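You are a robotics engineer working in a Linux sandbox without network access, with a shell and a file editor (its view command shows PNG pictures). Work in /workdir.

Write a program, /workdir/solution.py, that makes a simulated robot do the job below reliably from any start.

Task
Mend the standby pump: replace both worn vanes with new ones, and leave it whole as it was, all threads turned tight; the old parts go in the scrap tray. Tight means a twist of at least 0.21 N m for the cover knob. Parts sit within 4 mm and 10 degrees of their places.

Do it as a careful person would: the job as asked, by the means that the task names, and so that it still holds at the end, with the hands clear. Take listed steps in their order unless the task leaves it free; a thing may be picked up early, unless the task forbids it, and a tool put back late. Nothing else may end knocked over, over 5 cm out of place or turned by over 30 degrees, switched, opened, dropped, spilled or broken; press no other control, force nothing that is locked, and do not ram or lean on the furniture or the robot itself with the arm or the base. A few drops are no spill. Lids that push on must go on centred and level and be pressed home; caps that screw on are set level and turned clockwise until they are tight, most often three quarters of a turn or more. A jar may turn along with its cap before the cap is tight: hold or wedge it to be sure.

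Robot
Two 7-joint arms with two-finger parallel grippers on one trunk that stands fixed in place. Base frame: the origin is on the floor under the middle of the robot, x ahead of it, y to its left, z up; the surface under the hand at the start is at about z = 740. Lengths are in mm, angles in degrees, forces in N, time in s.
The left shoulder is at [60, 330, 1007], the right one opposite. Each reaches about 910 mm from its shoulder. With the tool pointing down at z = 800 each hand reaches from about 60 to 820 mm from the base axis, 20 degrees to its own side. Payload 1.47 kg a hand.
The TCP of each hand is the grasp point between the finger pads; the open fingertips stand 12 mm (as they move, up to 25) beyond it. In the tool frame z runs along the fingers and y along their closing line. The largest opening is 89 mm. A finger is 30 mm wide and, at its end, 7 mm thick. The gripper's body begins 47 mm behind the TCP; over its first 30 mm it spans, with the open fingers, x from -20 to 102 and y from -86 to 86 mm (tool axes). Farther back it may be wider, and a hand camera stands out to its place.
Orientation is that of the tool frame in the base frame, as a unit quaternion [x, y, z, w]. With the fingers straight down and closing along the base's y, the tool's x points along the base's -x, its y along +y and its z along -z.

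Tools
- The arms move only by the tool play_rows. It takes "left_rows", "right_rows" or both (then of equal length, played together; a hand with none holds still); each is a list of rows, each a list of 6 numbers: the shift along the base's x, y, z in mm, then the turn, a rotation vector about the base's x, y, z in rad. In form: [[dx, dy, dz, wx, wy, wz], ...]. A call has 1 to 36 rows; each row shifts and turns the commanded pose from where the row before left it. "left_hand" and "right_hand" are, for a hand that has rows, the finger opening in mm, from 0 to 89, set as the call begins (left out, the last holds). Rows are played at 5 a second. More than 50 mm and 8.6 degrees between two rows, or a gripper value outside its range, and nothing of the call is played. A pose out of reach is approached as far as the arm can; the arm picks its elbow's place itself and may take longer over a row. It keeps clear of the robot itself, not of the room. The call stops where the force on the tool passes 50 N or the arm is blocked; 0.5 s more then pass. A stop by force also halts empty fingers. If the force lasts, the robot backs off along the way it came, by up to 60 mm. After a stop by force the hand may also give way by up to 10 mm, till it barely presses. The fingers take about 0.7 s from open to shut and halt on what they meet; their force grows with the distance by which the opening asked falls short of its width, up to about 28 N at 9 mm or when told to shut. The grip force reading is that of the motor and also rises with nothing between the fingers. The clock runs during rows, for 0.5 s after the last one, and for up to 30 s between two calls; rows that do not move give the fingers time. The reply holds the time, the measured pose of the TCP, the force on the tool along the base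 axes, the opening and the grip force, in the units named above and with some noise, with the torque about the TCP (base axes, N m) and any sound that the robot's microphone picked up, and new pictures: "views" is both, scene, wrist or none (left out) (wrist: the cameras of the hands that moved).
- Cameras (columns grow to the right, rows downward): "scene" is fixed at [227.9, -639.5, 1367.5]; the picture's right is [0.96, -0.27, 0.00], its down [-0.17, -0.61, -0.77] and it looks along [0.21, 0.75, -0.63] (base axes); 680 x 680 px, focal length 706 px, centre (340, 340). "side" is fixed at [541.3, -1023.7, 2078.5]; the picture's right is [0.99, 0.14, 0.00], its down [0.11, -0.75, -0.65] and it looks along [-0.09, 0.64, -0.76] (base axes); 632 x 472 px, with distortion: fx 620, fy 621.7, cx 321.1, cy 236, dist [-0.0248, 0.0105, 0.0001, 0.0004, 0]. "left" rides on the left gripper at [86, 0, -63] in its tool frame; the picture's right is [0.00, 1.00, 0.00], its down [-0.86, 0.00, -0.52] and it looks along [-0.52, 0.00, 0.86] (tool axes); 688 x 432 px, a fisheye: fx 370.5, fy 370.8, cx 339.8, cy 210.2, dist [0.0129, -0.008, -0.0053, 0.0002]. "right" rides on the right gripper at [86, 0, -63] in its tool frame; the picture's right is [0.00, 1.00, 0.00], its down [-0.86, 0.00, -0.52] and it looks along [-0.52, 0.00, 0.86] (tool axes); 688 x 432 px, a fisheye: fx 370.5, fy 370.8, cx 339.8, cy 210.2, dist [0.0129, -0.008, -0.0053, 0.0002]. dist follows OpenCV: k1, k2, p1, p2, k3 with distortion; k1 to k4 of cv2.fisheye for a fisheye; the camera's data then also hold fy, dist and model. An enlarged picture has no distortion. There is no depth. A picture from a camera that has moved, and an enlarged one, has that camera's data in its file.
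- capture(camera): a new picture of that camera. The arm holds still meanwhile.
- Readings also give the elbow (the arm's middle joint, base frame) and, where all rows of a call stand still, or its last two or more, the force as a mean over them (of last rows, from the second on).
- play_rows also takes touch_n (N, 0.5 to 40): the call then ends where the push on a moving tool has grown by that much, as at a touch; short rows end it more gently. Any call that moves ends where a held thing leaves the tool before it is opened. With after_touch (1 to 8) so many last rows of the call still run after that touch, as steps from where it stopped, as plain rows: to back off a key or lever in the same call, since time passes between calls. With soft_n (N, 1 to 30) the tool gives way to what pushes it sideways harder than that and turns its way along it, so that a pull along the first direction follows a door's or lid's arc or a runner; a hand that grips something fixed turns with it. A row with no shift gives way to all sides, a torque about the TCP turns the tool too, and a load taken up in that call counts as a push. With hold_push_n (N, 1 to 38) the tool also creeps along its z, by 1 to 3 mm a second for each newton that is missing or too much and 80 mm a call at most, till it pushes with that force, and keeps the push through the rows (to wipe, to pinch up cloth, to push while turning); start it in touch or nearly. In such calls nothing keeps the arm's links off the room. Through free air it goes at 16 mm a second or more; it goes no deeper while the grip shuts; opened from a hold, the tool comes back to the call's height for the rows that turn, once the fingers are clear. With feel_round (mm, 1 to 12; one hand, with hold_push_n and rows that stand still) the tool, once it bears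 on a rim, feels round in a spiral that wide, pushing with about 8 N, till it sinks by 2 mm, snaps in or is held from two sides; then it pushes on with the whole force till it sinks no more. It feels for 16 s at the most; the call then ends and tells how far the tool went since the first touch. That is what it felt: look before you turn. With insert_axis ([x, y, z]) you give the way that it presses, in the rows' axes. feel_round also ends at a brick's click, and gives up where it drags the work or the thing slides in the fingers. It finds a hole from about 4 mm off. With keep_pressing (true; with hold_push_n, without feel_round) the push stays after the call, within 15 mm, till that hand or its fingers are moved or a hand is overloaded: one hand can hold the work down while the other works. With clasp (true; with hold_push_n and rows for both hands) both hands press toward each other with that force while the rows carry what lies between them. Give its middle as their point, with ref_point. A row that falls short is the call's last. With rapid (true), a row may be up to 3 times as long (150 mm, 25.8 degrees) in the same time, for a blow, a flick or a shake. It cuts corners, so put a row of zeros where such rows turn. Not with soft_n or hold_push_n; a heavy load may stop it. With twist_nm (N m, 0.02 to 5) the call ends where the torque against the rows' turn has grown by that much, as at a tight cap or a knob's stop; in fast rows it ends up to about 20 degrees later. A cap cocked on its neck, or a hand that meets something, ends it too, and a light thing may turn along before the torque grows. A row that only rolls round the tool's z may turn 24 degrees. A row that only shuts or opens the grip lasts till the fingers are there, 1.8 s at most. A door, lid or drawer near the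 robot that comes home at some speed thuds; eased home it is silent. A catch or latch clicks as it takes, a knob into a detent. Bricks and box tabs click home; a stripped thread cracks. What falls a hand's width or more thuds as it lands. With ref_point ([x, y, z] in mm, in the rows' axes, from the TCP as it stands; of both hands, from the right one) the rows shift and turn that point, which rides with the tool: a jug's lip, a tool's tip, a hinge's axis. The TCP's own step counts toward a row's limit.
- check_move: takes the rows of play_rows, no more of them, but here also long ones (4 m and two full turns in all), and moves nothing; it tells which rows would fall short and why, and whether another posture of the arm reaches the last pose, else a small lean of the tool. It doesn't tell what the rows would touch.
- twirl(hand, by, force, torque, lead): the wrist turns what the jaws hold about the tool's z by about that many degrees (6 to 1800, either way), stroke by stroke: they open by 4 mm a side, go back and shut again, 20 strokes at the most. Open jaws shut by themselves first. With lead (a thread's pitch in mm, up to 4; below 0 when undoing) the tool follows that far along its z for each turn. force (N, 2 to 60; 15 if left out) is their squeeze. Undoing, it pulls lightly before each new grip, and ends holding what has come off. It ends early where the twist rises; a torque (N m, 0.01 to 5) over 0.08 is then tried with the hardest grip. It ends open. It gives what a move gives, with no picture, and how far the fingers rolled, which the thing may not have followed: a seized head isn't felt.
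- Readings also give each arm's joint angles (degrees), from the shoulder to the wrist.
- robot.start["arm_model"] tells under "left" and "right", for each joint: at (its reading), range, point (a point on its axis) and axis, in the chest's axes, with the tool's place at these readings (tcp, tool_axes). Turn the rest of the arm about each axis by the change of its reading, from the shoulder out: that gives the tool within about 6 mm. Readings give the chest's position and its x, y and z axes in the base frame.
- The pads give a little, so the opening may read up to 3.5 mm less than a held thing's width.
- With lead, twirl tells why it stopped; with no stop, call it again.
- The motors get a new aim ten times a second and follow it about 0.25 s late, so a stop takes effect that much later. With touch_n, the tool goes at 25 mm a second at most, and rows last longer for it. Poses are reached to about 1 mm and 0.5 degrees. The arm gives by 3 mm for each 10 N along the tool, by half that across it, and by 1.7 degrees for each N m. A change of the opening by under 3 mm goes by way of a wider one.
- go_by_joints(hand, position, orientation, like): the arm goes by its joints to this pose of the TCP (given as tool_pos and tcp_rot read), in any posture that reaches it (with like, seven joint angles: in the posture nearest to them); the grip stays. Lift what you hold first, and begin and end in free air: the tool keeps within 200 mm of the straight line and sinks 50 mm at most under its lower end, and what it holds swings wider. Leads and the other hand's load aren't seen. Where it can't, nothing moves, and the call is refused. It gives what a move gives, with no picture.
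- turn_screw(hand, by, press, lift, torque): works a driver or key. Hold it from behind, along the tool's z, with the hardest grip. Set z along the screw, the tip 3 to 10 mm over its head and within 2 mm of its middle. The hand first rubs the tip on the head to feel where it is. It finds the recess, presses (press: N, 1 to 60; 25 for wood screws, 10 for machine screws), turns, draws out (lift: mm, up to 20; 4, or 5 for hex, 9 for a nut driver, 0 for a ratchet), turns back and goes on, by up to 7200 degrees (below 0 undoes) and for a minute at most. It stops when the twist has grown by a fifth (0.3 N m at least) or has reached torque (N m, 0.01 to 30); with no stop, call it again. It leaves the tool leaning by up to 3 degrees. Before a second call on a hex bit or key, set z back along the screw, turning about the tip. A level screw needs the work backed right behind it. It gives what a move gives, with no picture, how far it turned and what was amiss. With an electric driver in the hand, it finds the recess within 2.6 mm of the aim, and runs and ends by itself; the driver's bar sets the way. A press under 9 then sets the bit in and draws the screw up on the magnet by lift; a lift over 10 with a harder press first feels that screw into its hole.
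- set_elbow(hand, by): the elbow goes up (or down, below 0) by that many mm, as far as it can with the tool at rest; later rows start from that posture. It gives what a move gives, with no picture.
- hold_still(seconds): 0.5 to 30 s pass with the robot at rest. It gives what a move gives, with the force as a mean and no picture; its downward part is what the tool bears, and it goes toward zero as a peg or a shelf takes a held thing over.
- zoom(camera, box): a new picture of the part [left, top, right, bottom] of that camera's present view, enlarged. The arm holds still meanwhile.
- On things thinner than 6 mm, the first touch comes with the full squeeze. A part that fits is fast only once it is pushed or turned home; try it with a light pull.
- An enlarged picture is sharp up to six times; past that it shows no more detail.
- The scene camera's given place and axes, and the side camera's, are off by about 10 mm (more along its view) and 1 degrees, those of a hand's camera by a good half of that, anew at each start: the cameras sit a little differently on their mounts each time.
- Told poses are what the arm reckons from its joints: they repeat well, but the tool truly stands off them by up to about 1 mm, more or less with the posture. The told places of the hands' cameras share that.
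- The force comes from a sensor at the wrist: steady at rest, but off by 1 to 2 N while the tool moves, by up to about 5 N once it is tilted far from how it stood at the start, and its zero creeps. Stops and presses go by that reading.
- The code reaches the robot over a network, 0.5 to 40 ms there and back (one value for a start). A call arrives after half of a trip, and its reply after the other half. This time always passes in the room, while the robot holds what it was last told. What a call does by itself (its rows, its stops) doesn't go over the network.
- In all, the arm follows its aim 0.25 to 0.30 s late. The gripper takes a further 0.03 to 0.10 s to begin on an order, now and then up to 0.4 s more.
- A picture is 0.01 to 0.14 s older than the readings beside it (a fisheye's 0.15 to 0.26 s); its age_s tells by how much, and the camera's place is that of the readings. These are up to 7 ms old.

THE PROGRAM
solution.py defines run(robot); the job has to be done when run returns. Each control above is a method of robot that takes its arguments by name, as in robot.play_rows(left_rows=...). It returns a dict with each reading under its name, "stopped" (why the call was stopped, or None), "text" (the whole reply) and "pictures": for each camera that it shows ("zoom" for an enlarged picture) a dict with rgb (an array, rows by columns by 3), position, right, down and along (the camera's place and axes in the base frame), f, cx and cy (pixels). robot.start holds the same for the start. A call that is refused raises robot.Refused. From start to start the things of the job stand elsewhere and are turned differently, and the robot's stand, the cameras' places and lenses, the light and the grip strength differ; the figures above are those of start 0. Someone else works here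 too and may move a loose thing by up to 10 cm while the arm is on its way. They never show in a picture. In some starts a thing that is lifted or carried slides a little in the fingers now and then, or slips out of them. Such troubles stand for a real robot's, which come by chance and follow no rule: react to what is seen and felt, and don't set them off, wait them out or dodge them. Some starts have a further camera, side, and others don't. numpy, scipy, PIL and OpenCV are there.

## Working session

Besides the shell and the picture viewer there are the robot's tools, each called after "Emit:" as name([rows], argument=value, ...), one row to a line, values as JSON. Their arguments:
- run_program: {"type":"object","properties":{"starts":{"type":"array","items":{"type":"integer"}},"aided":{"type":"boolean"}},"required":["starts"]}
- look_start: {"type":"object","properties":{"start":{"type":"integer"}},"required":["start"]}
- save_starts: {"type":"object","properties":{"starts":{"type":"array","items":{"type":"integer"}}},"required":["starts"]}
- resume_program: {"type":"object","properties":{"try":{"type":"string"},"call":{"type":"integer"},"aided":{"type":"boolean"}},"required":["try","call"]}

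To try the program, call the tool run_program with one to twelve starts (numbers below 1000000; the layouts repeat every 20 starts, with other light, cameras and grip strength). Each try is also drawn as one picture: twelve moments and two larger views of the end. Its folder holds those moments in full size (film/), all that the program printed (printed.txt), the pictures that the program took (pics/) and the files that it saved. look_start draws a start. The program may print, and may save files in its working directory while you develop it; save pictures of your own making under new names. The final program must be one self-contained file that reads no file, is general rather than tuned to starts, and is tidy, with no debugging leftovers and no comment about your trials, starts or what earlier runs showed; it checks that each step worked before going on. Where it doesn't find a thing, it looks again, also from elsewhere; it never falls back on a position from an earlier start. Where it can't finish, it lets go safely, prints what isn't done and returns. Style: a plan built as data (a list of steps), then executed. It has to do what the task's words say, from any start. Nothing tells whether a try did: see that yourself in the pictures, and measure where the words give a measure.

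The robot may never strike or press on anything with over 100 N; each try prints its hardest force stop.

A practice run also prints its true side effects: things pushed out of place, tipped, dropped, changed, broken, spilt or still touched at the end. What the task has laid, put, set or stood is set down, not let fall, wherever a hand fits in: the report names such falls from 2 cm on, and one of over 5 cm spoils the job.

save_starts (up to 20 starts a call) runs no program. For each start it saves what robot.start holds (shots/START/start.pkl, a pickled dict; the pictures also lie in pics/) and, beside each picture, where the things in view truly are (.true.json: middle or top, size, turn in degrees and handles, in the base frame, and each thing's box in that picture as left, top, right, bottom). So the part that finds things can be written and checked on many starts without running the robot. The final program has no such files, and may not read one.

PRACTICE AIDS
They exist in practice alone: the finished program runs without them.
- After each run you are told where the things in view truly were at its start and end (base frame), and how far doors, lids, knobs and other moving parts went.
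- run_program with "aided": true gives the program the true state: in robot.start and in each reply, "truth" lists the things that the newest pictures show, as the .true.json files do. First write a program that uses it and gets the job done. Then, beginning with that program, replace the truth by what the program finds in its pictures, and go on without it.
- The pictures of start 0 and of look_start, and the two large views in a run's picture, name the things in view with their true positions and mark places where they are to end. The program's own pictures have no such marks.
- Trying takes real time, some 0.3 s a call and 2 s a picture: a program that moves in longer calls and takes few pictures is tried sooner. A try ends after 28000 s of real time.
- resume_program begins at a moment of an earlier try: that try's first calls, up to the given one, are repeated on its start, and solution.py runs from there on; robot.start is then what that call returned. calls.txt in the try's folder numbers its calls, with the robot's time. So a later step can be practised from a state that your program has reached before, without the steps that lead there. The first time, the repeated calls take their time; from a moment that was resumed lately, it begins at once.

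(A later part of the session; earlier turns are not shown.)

```bash
cd /workdir && wc -l src/* && ls runs | tail -20
```

```text
    9 src/00_head.py
  171 src/10_geometry.py
   55 src/20_model.py
   54 src/25_kinds.py
  285 src/30_vision.py
  191 src/40_arm.py
  130 src/50_bench.py
  237 src/60_moves.py
  352 src/70_job.py
 1484 total
013_start0
014_start11
014_start12
014_start14
014_start19
014_start2
014_start3
014_start4
014_start5
014_start6
014_start7
015_start0
016_start0
017_start0
018_start12
018_start2
018_start5
019_start0
020_start14
020_start2
```

```bash
cd /workdir && cat src/00* src/10* src/20* src/25*
```

```text
import functools
import itertools
from collections import namedtuple

import cv2
import numpy as np
from numpy.linalg import inv, norm
from scipy import ndimage
from scipy.spatial.transform import Rotation
# ---------------------------------------------------------------- geometry (mm and degrees throughout)

UP = np.array([0.0, 0.0, 1.0])


def unit(v):
    return v / np.maximum(norm(v, axis=-1, keepdims=True), 1e-9)


def heading(degrees):
    return np.array([np.cos(np.radians(degrees)), np.sin(np.radians(degrees)), 0.0])


def bearing(v):
    return np.degrees(np.arctan2(v[1], v[0]))


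def angle_between(a, b):
    return np.degrees(np.arccos(np.clip(unit(a) @ unit(b), -1, 1)))


def frame(place=(0, 0, 0), turn=(0, 0, 0)):
    """A pose as a 4 x 4 matrix, from a place and a rotation vector."""
    pose = np.eye(4)
    pose[:3, :3] = Rotation.from_rotvec(np.array(turn, float), degrees=True).as_matrix()
    pose[:3, 3] = place
    return pose


def spin(degrees):
    return frame(turn=(0, 0, degrees))


def place_of(pose):
    return pose[:3, 3].copy()


def turn_of(pose):
    return Rotation.from_matrix(pose[:3, :3]).as_rotvec(degrees=True)


def carry(pose, points):
    return np.asarray(points, float) @ pose[:3, :3].T + pose[:3, 3]


def raised(pose, by):
    return frame(by * UP) @ pose


def swing_onto(a, b):
    """The shortest turn that takes the direction a to the direction b."""
    axis = np.cross(a, b)
    if norm(axis) < 1e-6:
        axis = np.cross(a, (0.6, 0.48, 0.64))
    return frame(turn=unit(axis) * angle_between(a, b))


class Solid:
    """A convex body between two rings of corners, with its faces and points along its edges."""

    def __init__(self, low, high):
        self.low, self.high = low, high
        self.corners = np.vstack([low, high])
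        sides = unit(np.cross(np.roll(low, -1, 0) - low, high - low))
        top = unit(np.cross(low[1] - low[0], low[2] - low[1]))
        self.normals = np.vstack([sides, -top, top])
        self.offsets = np.sum(self.normals * np.vstack([low, low[0], high[0]]), 1)
        caps = np.broadcast_to(top, sides.shape)
        start, end = np.vstack([low, high, low]), np.vstack([np.roll(low, -1, 0), np.roll(high, -1, 0), high])
        counts = np.ceil(norm(end - start, axis=1) / 2.0).astype(int)
        edge = np.repeat(np.arange(len(counts)), counts)
        along = np.concatenate([(np.arange(n) + 0.5) / n for n in counts])[:, None]
        self.points = start[edge] + along * (end - start)[edge]
        self.tangents = unit(end - start)[edge]
        self.faces = np.stack([np.vstack([sides] * 3), np.vstack([-caps, caps, np.roll(sides, 1, 0)])], 1)[edge]

    def moved(self, pose):
        return Solid(carry(pose, self.low), carry(pose, self.high))

    def span(self, origins, rays, shrink=0.0):
        """Where rays enter and leave the body, in multiples of their length."""
        room = self.offsets - shrink - origins @ self.normals.T
        rate = rays @ self.normals.T
        rate = np.where(np.abs(rate) < 1e-9, 1e-9, rate)
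        steps = room / rate
        return np.where(rate < 0, steps, -np.inf).max(-1), np.where(rate > 0, steps, np.inf).min(-1)

    def depth(self, points):
        """How far inside the body points lie."""
        return (self.offsets - points @ self.normals.T).min(-1)

    def surface(self, spacing):
        """The points of a grid that lie just under the body's faces, and its corners."""
        ticks = [np.linspace(a, b, int((b - a) / spacing) + 2) for a, b in zip(self.corners.min(0), self.corners.max(0))]
        grid = np.stack(np.meshgrid(*ticks), -1).reshape(-1, 3)
        depth = self.depth(grid)
        return np.vstack([grid[(depth > -0.01) & (depth < 0.8 * spacing)], self.corners])


def prism(ring, zs, taper=1.0):
    ring = np.array([[p[0], p[1], 0.0] for p in ring])
    return Solid(ring + zs[0] * UP, ring * taper + zs[1] * UP)


def box(xs, ys, zs):
    (x0, x1), (y0, y1) = sorted(xs), sorted(ys)
    return prism([(x0, y0), (x1, y0), (x1, y1), (x0, y1)], zs)


def arc(radius, start, end, count):
    return [radius * heading(a) for a in np.linspace(start, end, count)]


def drum(radius, zs, taper=1.0, sides=24):
    return prism(arc(radius, 0, 360, sides + 1)[:-1], zs, taper)


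def rod(radius, xs, y, z, sides=12):
    return drum(radius, xs, sides=sides).moved(frame((0, y, z), (0, 90, 0)))


def skin(solids, spacing):
    return np.vstack([solid.surface(spacing) for solid in solids])


def first_hit(bodies, origins, rays):
    """How many of their lengths rays go before they meet one of the bodies, each a pair (solids, pose)."""
    nearest = np.full(np.broadcast_shapes(origins.shape, rays.shape)[:-1], np.inf)
    for solids, pose in bodies:
        local = (origins - place_of(pose)) @ pose[:3, :3], rays @ pose[:3, :3]
        for solid in solids:
            enter, leave = solid.span(*local, 0.2)
            nearest = np.where((enter < leave) & (leave > 0), np.minimum(nearest, enter), nearest)
    return nearest


class Terrain:
    """The heights of the bench and of the bodies on it, on a grid of 1 mm round a centre."""

    HALF = 480

    def __init__(self, centre, bodies):
        self.corner, self.level = np.round(centre[:2]) - self.HALF, centre[2]
        self.heights = np.full((2 * self.HALF,) * 2, centre[2], np.float32)
        self.layers = {0: self.heights}
        for solids, pose in bodies:
            for solid in solids:
                rows, columns = self.cells(carry(pose, solid.corners))
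                window = np.s_[rows.min():rows.max() + 1, columns.min():columns.max() + 1]
                feet = self.places(window, 0)
                enter, leave = solid.span((feet - place_of(pose)) @ pose[:3, :3], pose[2, :3])
                self.heights[window] = np.maximum(self.heights[window], np.where(enter < leave, leave, 0))

    def cells(self, points):
        index = np.clip(np.round(points[..., :2] - self.corner).astype(int), 0, 2 * self.HALF - 1)
        return index[..., 0], index[..., 1]

    def places(self, window, z):
        rows, columns = np.mgrid[window]
        return np.stack([rows + self.corner[0], columns + self.corner[1], np.full(rows.shape, z)], -1)

    def under(self, points, margin=0):
        """The greatest height within the margin of each point; with a margin below 0, the least."""
        if margin not in self.layers:
            square = np.ones((2 * abs(margin) + 1,) * 2, np.uint8)
            self.layers[margin] = (cv2.dilate if margin > 0 else cv2.erode)(self.heights, square)
        return self.layers[margin][self.cells(points)]

    def gap(self, points, margin=0):
        """How far a body's points could sink before they touch."""
        return np.min(points[..., 2] - self.under(points, margin), -1)
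# ---------------------------------------------------------------- shapes

BENCH_HEIGHT = 740
KNOB = [drum(12, (0, 4)), drum(8.3, (2, 33)), drum(15.8, (30.7, 42)), drum(15.8, (42, 44), 0.875)]
COVER = [drum(53, (0, 33), sides=48), drum(53, (33, 35), 0.965, 48), drum(14, (30, 62)),
         box((-13, 13), (-96, 96), (0, 12))]
VANE = [box((-14.5, 14.5), (-2.5, 2.5), (0, 44))]
ROTOR = [prism([(3.5, 3.5), *arc(26, 7.7, 82.3, 7)], (0, 44)).moved(spin(a)) for a in range(0, 360, 90)]
HOLDER = [box((-25, 25), (-60, 60), (0, 16))]
TRAY = [prism([p + (58 * x, 48 * y, 0) for k, (x, y) in enumerate([(1, 1), (-1, 1), (-1, -1), (1, -1)])
               for p in arc(6.5, 90 * k, 90 * k + 90, 3)], (0, 25))]
TRAY_ROOM, TRAY_FLOOR = box((-63, 63), (-53, 53), (-2, 24)), 4
TRAY_SHELL = [box((-65, 65), (-55, 55), (0, TRAY_FLOOR)),
              *(box((60 * s, 65 * s), (-55, 55), (0, 25)) for s in (1, -1)),
              *(box((-65, 65), (50 * s, 55 * s), (0, 25)) for s in (1, -1))]

# The pump's frame lies on the bench under the middle of its bore, with x toward the motor.
STUD_SPAN, STUD_TOP, RIM, EAR_TOP, BORE_FLOOR, BORE_RADIUS = 164, 89, 50, 62, 33, 44
STUD_PLACES = [(0, STUD_SPAN / 2, 0), (0, -STUD_SPAN / 2, 0)]
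ROTOR_PLACE = np.array([0, -5, BORE_FLOOR])
PLATE = [box((-72, 202), (-107, 107), (0, 8))]
STUDS = [drum(4, (RIM, STUD_TOP), sides=12).moved(frame(place)) for place in STUD_PLACES]
PUMP = [*PLATE, *STUDS, drum(53, (8, BORE_FLOOR)),
        *(prism([*arc(53, a, a + 30, 4), *arc(BORE_RADIUS + 1, a + 30, a, 2)], (BORE_FLOOR, RIM)) for a in range(0, 360, 30)),
        *(box((-13, 13), (48 * s, 96 * s), (8, RIM)) for s in (1, -1)),
        box((48, 80), (-30, 30), (8, 44)), rod(42, (72, 200), 0, 50, 16), rod(7, (-68, -45), 24, 26), rod(7, (-68, -45), -24, 26)]
KEEP_OUT = [box((225, 470), (-470, 470), (0, 260))]

HOLDER_SLOTS = [(0, -30, 0), (0, 30, 0)]
THREAD_PITCH, THREAD_LENGTH = 1.25, 7.5


def fingertip(opening):
    """How far the fingertips stand beyond the TCP."""
    return np.interp(opening, (0, 15, 30, 40, 60, 89), (24.4, 25.1, 24.9, 24.0, 21.1, 12.1))


@functools.lru_cache(None)
def fingers(opening):
    half, tip = opening / 2, fingertip(opening)
    pieces = [(15, 0, 7, -42, 0), (9, 0, 14, -50, -9), (12, -3, 22, -62, -42), (9, -half, min(54, 92 - half), -100, -58)]
    return [box((-x, x), (s * (half + inner), s * (half + outer)), (tip + back, tip + front))
            for s in (1, -1) for x, inner, outer, back, front in pieces]


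@functools.lru_cache(None)
def skin_of_fingers(opening):
    return skin(fingers(opening), 4)


@functools.lru_cache(None)
def hand_points(opening):
    body = [box((-28, 28), (-56, 56), (-85, -48)), box((-60, 42), (-56, 56), (-200, -85)),
            box((60, 115), (-20, 20), (-110, -58)), box((-70, 70), (-70, 70), (-290, -200))]
    return np.vstack([skin_of_fingers(opening), skin(body[:3], 8), skin(body[3:], 20)])
# ---------------------------------------------------------------- kinds of things

# Ranges of log(red / green), log(blue / green) and log(green), each less that of the bench top.
Colour = namedtuple("Colour", "low high fade")
BENCH = Colour((-0.05, -0.07, -0.8), (0.05, 0.07, 0.7), (0.04, 0.05, 0.2))
RED = Colour((0.9, -0.35, -3), (3, 0.2, 1), (0.45, 0.12, 1))
VIOLET = Colour((0.13, -0.06, -0.7), (0.2, 0.03, 0.8), (0.05, 0.04, 0.3))
BLACK = Colour((0.05, -0.35, -4), (0.35, 0.05, -1.2), (0.15, 0.15, 0.5))
BROWN = Colour((0.5, -0.62, -1.4), (0.72, -0.42, 0.4), (0.09, 0.12, 0.4))
WOOD = Colour((0.34, -0.6, -0.9), (0.46, -0.44, 0.5), (0.1, 0.15, 0.4))
YELLOW = Colour((0.2, -4, -0.9), (0.5, -0.8, 1.2), (0.15, 0.22, 0.4))

DOWN = frame(turn=(0, 180, 0))
Grip = namedtuple("Grip", "pose width cost")


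class Kind:
    """A shape and its colour.

    twins are the turns that leave its look unchanged. stances are the directions that point up when
    it rests, each with the cost of leaving it so. grips are the tool's poses in its frame for working
    with it; failing those, its handle may be pinched along one of the closings."""

    def __init__(self, solids, colour, twins=(spin(0), spin(180)), stances=((UP, 0),), grips=(), handle=None,
                 closings=(), shell=None):
        self.solids, self.shell, self.colour, self.twins = solids, shell or solids, colour, twins
        self.stances, self.grips, self.handle, self.closings = stances, grips, handle, closings
        self.tumbles = bool(grips)
        self.skin = skin(solids, 4)
        self.middle = (self.skin.min(0) + self.skin.max(0)) / 2
        self.size = 2 * norm(self.skin - self.middle, axis=1).max()

    def resting(self, up, place, yaw):
        """Its pose with the given direction up, its middle over the place and its lowest point level with it."""
        pose = spin(yaw) @ swing_onto(up, UP) @ frame(-self.middle)
        return frame(place - carry(pose, self.skin)[:, 2].min() * UP) @ pose


def vane_kind(colour):
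    twins = [flip @ spin(a) for flip in (frame(), frame((0, 0, 44), (180, 0, 0))) for a in (0, 180)]
    grips = [Grip(twin @ frame((offset, 0, 49), (0, 0, yaw)) @ DOWN, 5, 2 * yaw + 30 * (offset - 12))
             for twin in twins for offset in (12, 19) for yaw in (0, 180)]
    stances = [(s * np.eye(3)[axis], cost) for axis, cost in ((2, 0), (1, 900), (0, 1200)) for s in (1, -1)]
    return Kind(VANE, colour, twins, stances, grips, VANE[0], list(np.eye(3)))


ROUND = [heading(a) for a in range(0, 360, 15)]
KNOB_KIND = Kind(KNOB, RED, [spin(a) for a in range(0, 360, 15)],
                 [(UP, 0), *((unit(d - 0.125 * UP), 900) for d in ROUND), (-UP, 3000)],
                 [Grip(frame(52 * UP, a * UP) @ DOWN, 31.6, 0) for a in range(0, 360, 15)], KNOB[2], ROUND[:12])
COVER_KIND = Kind(COVER, VIOLET, grips=[Grip(frame(66 * UP, a * UP) @ DOWN, 28, 0) for a in (0, 180)],
                  handle=drum(14, (38, 62)), closings=ROUND[:12])
NEW_VANE, WORN_VANE = vane_kind(BLACK), vane_kind(BROWN)
HOLDER_KIND, TRAY_KIND, ROTOR_KIND = Kind(HOLDER, WOOD), Kind(TRAY, YELLOW, shell=TRAY_SHELL), Kind(ROTOR, None)
```

```bash
cd /workdir && cat src/30* src/40*
```

```text
# ---------------------------------------------------------------- pictures

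SURE, LIKELY, FAINT = 0.7, 0.42, 0.25


class View:
    """A picture with its camera.

    mount corrects the camera's told pose, bench is the bench top's colour in this camera,
    and own lists the bodies that ride with the camera."""

    def __init__(self, picture, mount=np.eye(4), bench=None, own=()):
        self.picture, self.mount, self.bench, self.own, self.maps = picture, mount, bench, list(own), {}
        self.rgb = cv2.GaussianBlur(picture["rgb"].astype(np.float32), (0, 0), 0.8)
        self.told = frame(picture["position"])
        axes = np.array([picture["right"], picture["down"], picture["along"]]).T
        self.told[:3, :3] = Rotation.from_matrix(axes).as_matrix()
        self.focal = np.array([picture["f"], picture.get("fy", picture["f"])])
        self.centre = np.array([picture["cx"], picture["cy"]]) - 0.5
        self.size = np.array(self.rgb.shape[1::-1])

    @property
    def pose(self):
        return self.told @ self.mount

    @property
    def eye(self):
        return place_of(self.pose)

    def spread(self, angle):
        """The distance from the picture's centre, in focal lengths, of rays at this angle to the axis."""
        k = self.picture.get("dist", [0.0] * 4)
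        if self.picture.get("model") == "fisheye":
            angle = np.minimum(angle, 1.5)
            return angle * np.polyval([*k[3::-1], 1], angle ** 2)
        slope = np.tan(np.minimum(angle, 1.3))
        return slope * np.polyval([k[1], k[0], 1], np.minimum(slope ** 2, 1))

    def project(self, points):
        local = carry(inv(self.pose), points)
        off = np.hypot(local[..., 0], local[..., 1]) + 1e-9
        scale = self.spread(np.arctan2(off, local[..., 2])) / off
        return local[..., :2] * scale[..., None] * self.focal + self.centre

    def rays(self, pixels):
        flat = (np.asarray(pixels, float) - self.centre) / self.focal
        angles = np.linspace(0, 1.3, 600)
        angle = np.interp(norm(flat, axis=-1, keepdims=True), self.spread(angles), angles)
        return np.concatenate([unit(flat) * np.sin(angle), np.cos(angle)], -1) @ self.pose[:3, :3].T

    def on_level(self, pixels, z):
        rays = self.rays(pixels)
        return self.eye + rays * (z - self.eye[2]) / np.minimum(rays[..., 2:], -1e-3)

    def pixels_per_mm(self, point):
        return self.focal[0] / norm(point - self.eye)

    def shows(self, pixels, margin=3):
        return np.all((pixels >= margin) & (pixels < self.size - 1 - margin), -1)

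    def sees(self, points, bodies=()):
        """Which points lie in the picture and are covered neither by the bodies nor by the hand."""
        return self.shows(self.project(points)) & (first_hit([*bodies, *self.own], points, self.eye - points) > 1)

    def likeness(self, colour):
        """How like the colour each pixel is, from 0 to 1."""
        if colour not in self.maps:
            red, green, blue = np.log((self.rgb + 2) / (self.bench + 2)).transpose(2, 0, 1)
            tones = np.stack([red - green, blue - green, green], -1)
            beyond = np.maximum(np.maximum(colour.low - tones, tones - colour.high), 0) / colour.fade
            self.maps[colour] = np.exp(-np.sum(beyond ** 2, -1)).astype(np.float32)
        return self.maps[colour]


def sample(image, pixels):
    """The image's values at pixels given in an array of any shape."""
    flat = pixels.astype(np.float32).reshape(-1, 2)
    grid = np.resize(flat, (len(flat) // 512 + 1, 512, 2))
    values = cv2.remap(image, grid, None, cv2.INTER_LINEAR, borderMode=cv2.BORDER_REPLICATE)
    return values.reshape(-1, *image.shape[2:])[:len(flat)].reshape(pixels.shape[:-1] + image.shape[2:])


def outline(view, solids, pose, blockers=(), creases=False):
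    """The visible points on a body's edges, in its own frame, with their pixels and outward normals."""
    points, tangents, faces = (np.vstack([getattr(s, k) for s in solids]) for k in ("points", "tangents", "faces"))
    facing = np.einsum("nij,nj->ni", faces, carry(inv(pose), view.eye) - points) > 0
    keep = facing[:, 0] != facing[:, 1]
    if creases:
        keep |= facing.all(1) & (np.sum(faces[:, 0] * faces[:, 1], 1) < 0.5)
    keep[keep] = view.sees(carry(pose, points[keep]), [(solids, pose), *blockers])
    points, tangents, faces = points[keep], tangents[keep], faces[keep]
    pixels = view.project(carry(pose, points))
    along = unit(view.project(carry(pose, points + 0.1 * tangents)) - pixels)
    normals = np.stack([along[:, 1], -along[:, 0]], 1)
    outward = view.project(carry(pose, points + 0.1 * faces.sum(1))) - pixels
    return points, pixels, normals * np.where(np.sum(normals * outward, 1, keepdims=True) < 0, -1, 1)


def find_edges(view, pixels, normals, reach, colour=None):
    """How far along each normal the picture's edge lies, in pixels, and how much each finding counts.

    With a colour, edges count fully only where that colour ends."""
    steps = np.arange(-np.ceil(reach) - 3, np.ceil(reach) + 3.01, 0.5)
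    side = np.stack([-normals[:, 1], normals[:, 0]], 1)
    lines = [pixels[:, None] + steps[:, None] * normals[:, None] + k * side[:, None] for k in (-1.5, 0, 1.5)]
    rgb = sample(view.rgb, np.array(lines)).mean(0)
    slope = norm(rgb[:, 2:] - rgb[:, :-2], axis=-1) / (rgb[:, 1:-1].mean(2) + rgb.mean((1, 2))[:, None] + 30) * 2
    before, slope, after, steps = slope[:, 4:-6], slope[:, 5:-5], slope[:, 6:-4], steps[6:-6]
    belief = 1.0 * ((slope >= before) & (slope > after))
    if colour:
        like = sample(view.likeness(colour), np.array(lines)).mean(0)
        belief *= np.clip(0.15 + 3 * (like[:, :-12] - like[:, 12:]), 0.05, 1)
    best = np.arange(len(pixels)), np.argmax(belief * np.sqrt(slope) * np.exp(-0.7 * (steps / reach) ** 2), 1)
    bend = np.maximum(2 * slope[best] - before[best] - after[best], 1e-6)
    offsets = steps[best[1]] + np.clip(0.25 * (after[best] - before[best]) / bend, -0.25, 0.25)
    return offsets, belief[best] * np.clip((slope[best] - 0.015) / 0.05, 0, 1)


Piece = namedtuple("Piece", "solids pose colour creases", defaults=(None, False))
Fit = namedtuple("Fit", "pose support")


def fit_edges(views, pieces, pose, spreads, reaches, blockers=(), mount_spreads=()):
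    """Moves a body, and with mount_spreads the views' mount too, till its edges lie on the pictures'.

    The spreads tell how far the given pose may be off along and about its own axes. Edges are sought
    within each of the reaches in turn. The support is the share of the edge that the pictures bear out."""
    start_mount = views[0].mount
    scales = np.array([*spreads, *mount_spreads], float)
    change = np.zeros(len(scales))

    def posed(x):
        x = x * scales
        if mount_spreads:
            for view in views:
                view.mount = start_mount @ frame(x[6:9], x[9:])
        return pose @ frame(x[:3], x[3:6])

    def misses(x):
        body = posed(x)
        return np.concatenate([np.sum((view.project(carry(body, points)) - targets) * normals, 1)
                               for view, points, targets, normals, _ in found])

    support = 0.0
    for reach in reaches:
        body, found = posed(change), []
        for view, piece in itertools.product(views, pieces):
            others = [(p.solids, body @ p.pose) for p in pieces if p is not piece]
            points, pixels, normals = outline(view, piece.solids, body @ piece.pose, [*others, *blockers], piece.creases)
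            if len(points):
                scale = view.pixels_per_mm(place_of(body @ piece.pose))
                offsets, weights = find_edges(view, pixels, normals, max(reach * scale, 2), piece.colour)
                targets = pixels + offsets[:, None] * normals
                found.append((view, carry(piece.pose, points), targets, normals / scale, weights))
        if not found:
            return Fit(body, 0.0)
        trust = np.concatenate([f[-1] for f in found])
        miss = misses(change)
        slopes = np.array([misses(change + 1e-3 * e) - miss for e in np.eye(len(change))]).T / 1e-3
        step = np.zeros(len(change))
        for width in (0.6, 0.4, 0.3, 0.3, 0.3):
            weights = trust / (1 + ((miss + slopes @ step) / (width * reach)) ** 2) ** 2
            normal = slopes.T @ (slopes * weights[:, None]) + np.eye(len(change))
            step = -np.linalg.solve(normal, slopes.T @ (weights * miss) + change)
        change = change + step
        support = float(np.mean(trust * (np.abs(misses(change)) < 0.5 * reach)))
    return Fit(posed(change), support)


def knob_pairs(view, height):
    """Rough poses of the pump, from pairs of red patches that stand as far apart as its studs."""
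    red = view.rgb[..., 1:].max(-1) < 0.7 * view.rgb[..., 0] - 4
    count, _, stats, centres = cv2.connectedComponentsWithStats(red.astype(np.uint8))
    places = view.on_level(centres, height + STUD_TOP)
    areas = stats[:, cv2.CC_STAT_AREA] / np.array([view.pixels_per_mm(place) for place in places]) ** 2
    for a, b in itertools.combinations([places[i] for i in range(1, count) if 400 < areas[i] < 2000], 2):
        if abs(norm(a - b) - STUD_SPAN) < 20:
            yield frame((a + b) / 2 - STUD_TOP * UP, (0, 0, bearing(a - b) % 180 - 90))


class Window:
    """A coarse square of a view round a place: how like a colour each cell is, and how far off the known things are."""

    CELLS = 48

    def __init__(self, view, place, width, colour, bodies, level):
        self.eye, self.axes = view.eye, swing_onto(UP, unit(place - view.eye))[:3, :3]
        self.step = width / self.CELLS / norm(place - view.eye)
        ticks = (np.arange(self.CELLS) + 0.5 - self.CELLS / 2) * self.step
        rays = np.array([(a, b, 1) for a in ticks for b in ticks]) @ self.axes.T
        pixels = view.project(self.eye + rays)
        in_sight = view.shows(pixels) & np.isinf(first_hit(view.own, self.eye, rays))
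        bench = (level - self.eye[2]) / np.minimum(rays[:, 2], -1e-3)
        self.depth = in_sight * np.minimum(first_hit(bodies, self.eye, rays), bench)
        self.likeness = in_sight * sample(view.likeness(colour), pixels)

    def gain(self, points):
        """For each set of points, by how many cells of the colour it covers more than of other colours."""
        local = (points - self.eye) @ self.axes
        index = np.clip(local[..., :2] / local[..., 2:] / self.step + self.CELLS / 2, 0, self.CELLS - 1).astype(int)
        cells = index[..., 0] * self.CELLS + index[..., 1]
        covered = np.zeros((len(points), self.CELLS ** 2 + 1), np.float32)
        covered[np.arange(len(points))[:, None], np.where(local[..., 2] < self.depth[cells] + 1, cells, -1)] = 1
        return covered[:, :-1] @ (self.likeness - 0.4)


def patches(kind, views, bodies, terrain, centre, radius, count=5):
    """Places within the radius where the views show a patch of a kind's colour and of about its size."""
    ticks = np.arange(-radius, radius, 5.0)
    grid = np.stack(np.meshgrid(centre[0] + ticks, centre[1] + ticks, 0), -1)[:, :, 0]
    grid[..., 2] = terrain.under(grid, 2)
    points = np.stack([grid + rise * kind.middle[2] * UP for rise in (0.2, 0.8, 1.5)])
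    total, seen = 0, 0
    for view in views:
        scale = kind.size * view.pixels_per_mm(centre)
        like = cv2.resize(view.likeness(kind.colour), None, fx=0.25, fy=0.25, interpolation=cv2.INTER_AREA)
        patchy = cv2.GaussianBlur(like, (0, 0), 0.025 * scale) - cv2.GaussianBlur(like, (0, 0), 0.12 * scale)
        sight = view.sees(points[1] + 8 * UP, bodies) & view.shows(view.project(points))
        total, seen = total + sight * sample(patchy, view.project(points) / 4 - 0.4), seen + sight
    merit = total / (seen + 0.7)
    peaks = (merit == ndimage.maximum_filter(merit, (5, *[int(kind.size / 7)] * 2))) & (merit > 0.05)
    return points[peaks][np.argsort(-merit[peaks])][:count]


def best_cover(kind, views, bodies, terrain, place, random):
    """The pose near a place in which a kind's outline best covers its colour in the views."""
    windows = [Window(view, place, 2 * kind.size, kind.colour, bodies, terrain.level) for view in views]
    body = (skin(kind.solids, kind.size / 27) - kind.middle) * 0.95
    rests = Rotation.from_matrix([swing_onto(up, UP)[:3, :3] for up, _ in kind.stances])
    turns = Rotation.from_rotvec(random.uniform(0, 360, (700, 1)) * UP, degrees=True) * rests[random.integers(len(rests), size=700)]
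    places = np.tile(place, (700, 1))
    for step in range(11):
        noise = 0.74 ** step
        lean = kind.tumbles * (random.random((len(places), 1)) < 0.5) * (1 - UP)
        turns = Rotation.from_rotvec(random.normal(0, 35 * noise, places.shape) * (lean + UP), degrees=True) * turns
        places = places + random.normal(0, kind.size / 7 * noise, places.shape)
        points = places[:, None] + body @ turns.as_matrix().transpose(0, 2, 1)
        sink = terrain.gap(points, -1) - 0.5
        sink = np.where(random.random(len(sink)) < 0.5 * kind.tumbles, np.maximum(sink, 0), sink)
        places, points = places - sink[:, None] * UP, points - sink[:, None, None] * UP
        order = np.argsort(-sum(window.gain(points) for window in windows))
        best = frame(places[order[0]], turns[order[0]].as_rotvec(degrees=True))
        chosen = np.repeat(order[:30], 8)
        places, turns = places[chosen], turns[chosen]
    return best @ frame(-kind.middle)


def refit(kind, pose, views, bodies, spreads, reaches=(5, 3, 1.5, 1), axes=None):
    """Fits a part's edges; the spreads are along and about the given axes, else level ones through its middle."""
    axes = frame(carry(pose, kind.middle)) if axes is None else axes
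    piece = Piece(kind.solids, inv(axes) @ pose, kind.colour)
    fit = fit_edges(views, [piece], axes, spreads, reaches, bodies)
    return Fit(fit.pose @ piece.pose, fit.support)


def polish(kind, pose, views, bodies, terrain):
    """Fits a part's edges freely, and then as lying flat on what is under it if the pictures allow that."""
    reaches = (0.05 * kind.size + 3, 4, 2.5, 1.5, 1)
    if not kind.tumbles:
        return refit(kind, raised(pose, terrain.level - pose[2, 3]), views, bodies, (6, 6, 0.1, 0.01, 0.01, 10), reaches)
    fit = refit(kind, pose, views, bodies, (6, 6, 5, 10, 10, 10), reaches)
    up = fit.pose[2, :3]
    nearest = min((stance for stance, _ in kind.stances), key=lambda stance: angle_between(stance, up))
    if angle_between(nearest, up) < 12:
        middle = frame(carry(fit.pose, kind.middle))
        level = middle @ swing_onto(fit.pose[:3, :3] @ nearest, UP) @ inv(middle) @ fit.pose
        gap = terrain.gap(carry(level, kind.skin), -2)
        level = refit(kind, raised(level, -gap * (abs(gap) < 4)), views, bodies, (3, 3, 0.3, 0.01, 0.01, 5), (3, 1.5, 1))
        if level.support > fit.support - 0.05:
            return level
    return fit


def search(kind, views, bodies, terrain, centre, radius):
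    """The best fit of a kind of part anywhere within the radius of a centre."""
    random = np.random.default_rng(0)
    best = Fit(None, 0.0)
    for place in patches(kind, views, bodies, terrain, centre, radius):
        near = [view for view in views if view.shows(view.project(place))]
        for _ in range(2):
            fit = polish(kind, best_cover(kind, near, bodies, terrain, place, random), near, bodies, terrain)
            best = max(best, fit, key=lambda f: f.support)
        if best.support > SURE:
            break
    return best
# ---------------------------------------------------------------- arms

class Trouble(Exception):
    """A step has not worked; it may be tried again."""


class Dropped(Trouble):
    """What the hand held has left it."""


CARRY_GAP = 11


def tool(place, yaw, swing=(0, 0)):
    """The pose of a tool that points down, is swung about x and y and then turned by the yaw."""
    return frame(place, (0, 0, yaw)) @ frame(turn=(*swing, 0)) @ DOWN


def coordinates(pose, near):
    """A tool's place, yaw and swing as six numbers, with the yaw within half a turn of the given one."""
    _, _, z, w = Rotation.from_matrix((pose @ DOWN)[:3, :3]).as_quat()
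    yaw = near + (np.degrees(2 * np.arctan2(z, w)) - near + 180) % 360 - 180
    return np.array([*place_of(pose), yaw, *turn_of(spin(-yaw) @ pose @ DOWN)[:2]])


def pose_at(state):
    return tool(state[:3], state[3], state[4:])


def paced(states, shift, turn):
    """States along a polyline, none further from the one before than the shift and the turn."""
    steps = np.diff(states, axis=0)
    costs = np.maximum(norm(steps[:, :3], axis=1) / shift, (abs(steps[:, 3]) + norm(steps[:, 4:], axis=1)) / turn)
    clock = np.r_[0, np.cumsum(costs)]
    ticks = np.linspace(0, clock[-1], int(clock[-1]) + 2)
    return np.stack([np.interp(ticks, clock, column) for column in np.transpose(states)], 1)


def rows_through(states):
    poses = [pose_at(state) for state in states]
    return [np.r_[place_of(b) - place_of(a), np.radians(turn_of(b @ inv(a)))].tolist() for a, b in zip(poses, poses[1:])]


class Arm:
    """One arm with its hand and camera. While it holds a part, that part's pose rides with the tool."""

    def __init__(self, robot, side):
        self.robot, self.side, self.readings = robot, side, dict(robot.start)
        self.sign = 1 if side == "left" else -1
        self.mid_yaw, self.shoulder = 150 * self.sign, np.array([60, 330 * self.sign])
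        self.mount, self.bench = np.eye(4), None
        self.load, self.hold, self.width, self.aimed = None, None, 0.0, self.state
        self.first_pose, self.first_view, self.first_views = self.pose, View(robot.start["pictures"][side]), []
        self.home = np.array([280, 470 * self.sign, self.place[2]])

    def read(self, name):
        return np.array(self.readings[f"{self.side}_{name}"], float)

    @property
    def place(self):
        return self.read("tool_pos")

    @property
    def pose(self):
        return frame(self.place, Rotation.from_quat(self.read("tcp_rot")).as_rotvec(degrees=True))

    @property
    def opening(self):
        return int(round(float(self.read("opening"))))

    @property
    def state(self):
        return coordinates(self.pose, self.mid_yaw + self.sign * self.read("joint angles")[6])

    def aim(self, pose):
        return coordinates(pose, self.mid_yaw)

    def distance_to(self, places):
        return norm(places[..., :2] - self.shoulder, axis=-1)

    def strain(self, poses):
        """How awkward tool poses are; infinite where the wrist cannot take them or the tool leans too far."""
        turn = poses @ DOWN
        yaw = np.degrees(np.arctan2(turn[..., 1, 0] - turn[..., 0, 1], turn[..., 0, 0] + turn[..., 1, 1]))
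        twist = abs((yaw - self.mid_yaw + 180) % 360 - 180)
        lean = np.degrees(np.arccos(np.clip(turn[..., 2, 2], -1, 1)))
        able = (twist < 162) & (lean < 62) & (self.distance_to(poses[..., :3, 3]) < 790)
        return np.where(able, 0.3 * twist + 0.06 * lean ** 2, np.inf)

    def take(self, part, width):
        """Notes that the fingers have closed on a part of this width."""
        self.load, self.hold, self.width = part, inv(self.pose) @ part.pose, width

    def call(self, control, **arguments):
        """Runs a control and returns why it stopped, if it did.

        The arm follows its aim in small jumps, so a small miss corrects the reckoned aim only in part."""
        reply = getattr(self.robot, control)(**arguments)
        self.readings.update(reply)
        miss = self.state - self.aimed
        self.aimed = self.aimed + miss * np.clip(abs(miss) / np.repeat((1.2, 0.9), 3), 0.2, 1)
        stopped = reply["stopped"] or ""
        if self.load:
            part = self.load
            part.pose = self.pose @ self.hold
            if self.opening < 0.6 * self.width or "left the tool" in stopped:
                self.load, part.known = None, False
                raise Dropped(f"the {part.name} slipped out of the {self.side} hand")
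        return stopped

    def play(self, states, opening=None, **options):
        if opening is not None:
            options[f"{self.side}_hand"] = opening
        for first in range(0, len(states) - 1, 36):
            stretch = states[first:first + 37]
            self.aimed = stretch[-1]
            stopped = self.call("play_rows", **{f"{self.side}_rows": rows_through(stretch)}, **options)
            if stopped:
                return stopped
        return ""

    def set_opening(self, opening):
        self.play([self.aimed] * 5, opening)

    def follow(self, states, speed, **options):
        states = paced(states, speed / 5, 8)
        return self.play([*states, states[-1], states[-1]], **options)

    def move(self, pose, speed=60, **options):
        return self.follow([self.aimed, self.aim(pose)], speed, **options)

    def shift(self, by, speed=30):
        return self.move(frame(by) @ pose_at(self.aimed), speed)

    def feel(self, pose, force, speed=15):
        """Moves toward a pose till the tool meets something; tells whether it did."""
        return bool(self.move(pose, speed, touch_n=force))

    def points(self, opening=None):
        """Points on the hand and its load, in the tool's frame."""
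        points = [hand_points(self.opening)] + [hand_points(opening or self.opening)] * bool(opening)
        return np.vstack(points + ([carry(self.hold, self.load.kind.skin)] if self.load else []))

    def reaches(self, *poses):
        states = paced([self.state, *map(self.aim, poses)], 300, 60)
        try:
            return "short" not in self.robot.check_move(**{f"{self.side}_rows": rows_through(states)})["text"]
        except self.robot.Refused:
            return False

    def travel(self, goal, terrain, opening=None):
        """Goes to a pose over whatever stands between; a load is carried low and slowly."""
        points = self.points(opening)
        margin, speed = (CARRY_GAP, 80) if self.load else (30, 170)
        start, end = self.aimed, self.aim(goal)
        path = paced([start, np.r_[end[:2], start[2], end[3:]]], 5, 3)
        needed = np.array([s[2] + margin - terrain.gap(carry(pose_at(s), points), margin) for s in path])
        if not self.load:
            needed = np.maximum(needed, np.linspace(start[2], end[2], len(path)))
        needed = np.r_[start[2], np.maximum(needed[:-1], needed[1:]), end[2]]
        levels = np.minimum(np.maximum.accumulate(needed), np.maximum.accumulate(needed[::-1])[::-1])
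        states = np.repeat(path, 2, 0)
        states[:, 2] = np.repeat(levels, 2)[1:-1]
        stopped = self.follow(states, speed, opening=opening)
        if stopped:
            raise Trouble(f"the {self.side} arm was stopped on its way: {stopped}")

    def viewpoint(self, target, yaw, pitch, distance):
        """The tool's pose from which the camera sees the target a little above the picture's middle."""
        camera = tool((0, 0, 0), yaw, (0, pitch)) @ inv(self.first_pose) @ self.first_view.told
        return tool(target - carry(camera, distance * unit(np.array([0, -0.1, 1]))), yaw, (0, pitch))

    def look(self, points=None):
        """A picture from the hand's camera; given points, an enlarged one that shows them."""
        box_ = None if points is None else self.framing(points)
        if box_:
            reply = self.robot.zoom(camera=self.side, box=box_)
        else:
            reply = self.robot.capture(camera=self.side)
        return View(next(iter(reply["pictures"].values())), self.mount, self.bench, [(fingers(self.opening), self.pose)])

    def framing(self, points):
        """The square of the camera's picture that holds the points, or None if they need all of it."""
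        lens = self.first_view
        lens.mount = self.mount
        pixels = np.clip(lens.project(carry(self.first_pose @ inv(self.pose), points)), 0, lens.size)
        side = max(np.ptp(pixels, axis=0).max() + 70, 200)
        if side > lens.size.min():
            return None
        corner = np.clip((pixels.min(0) + pixels.max(0) - side) / 2, 0, lens.size - side)
        return [int(v) for v in (*corner, *(corner + side))]
```

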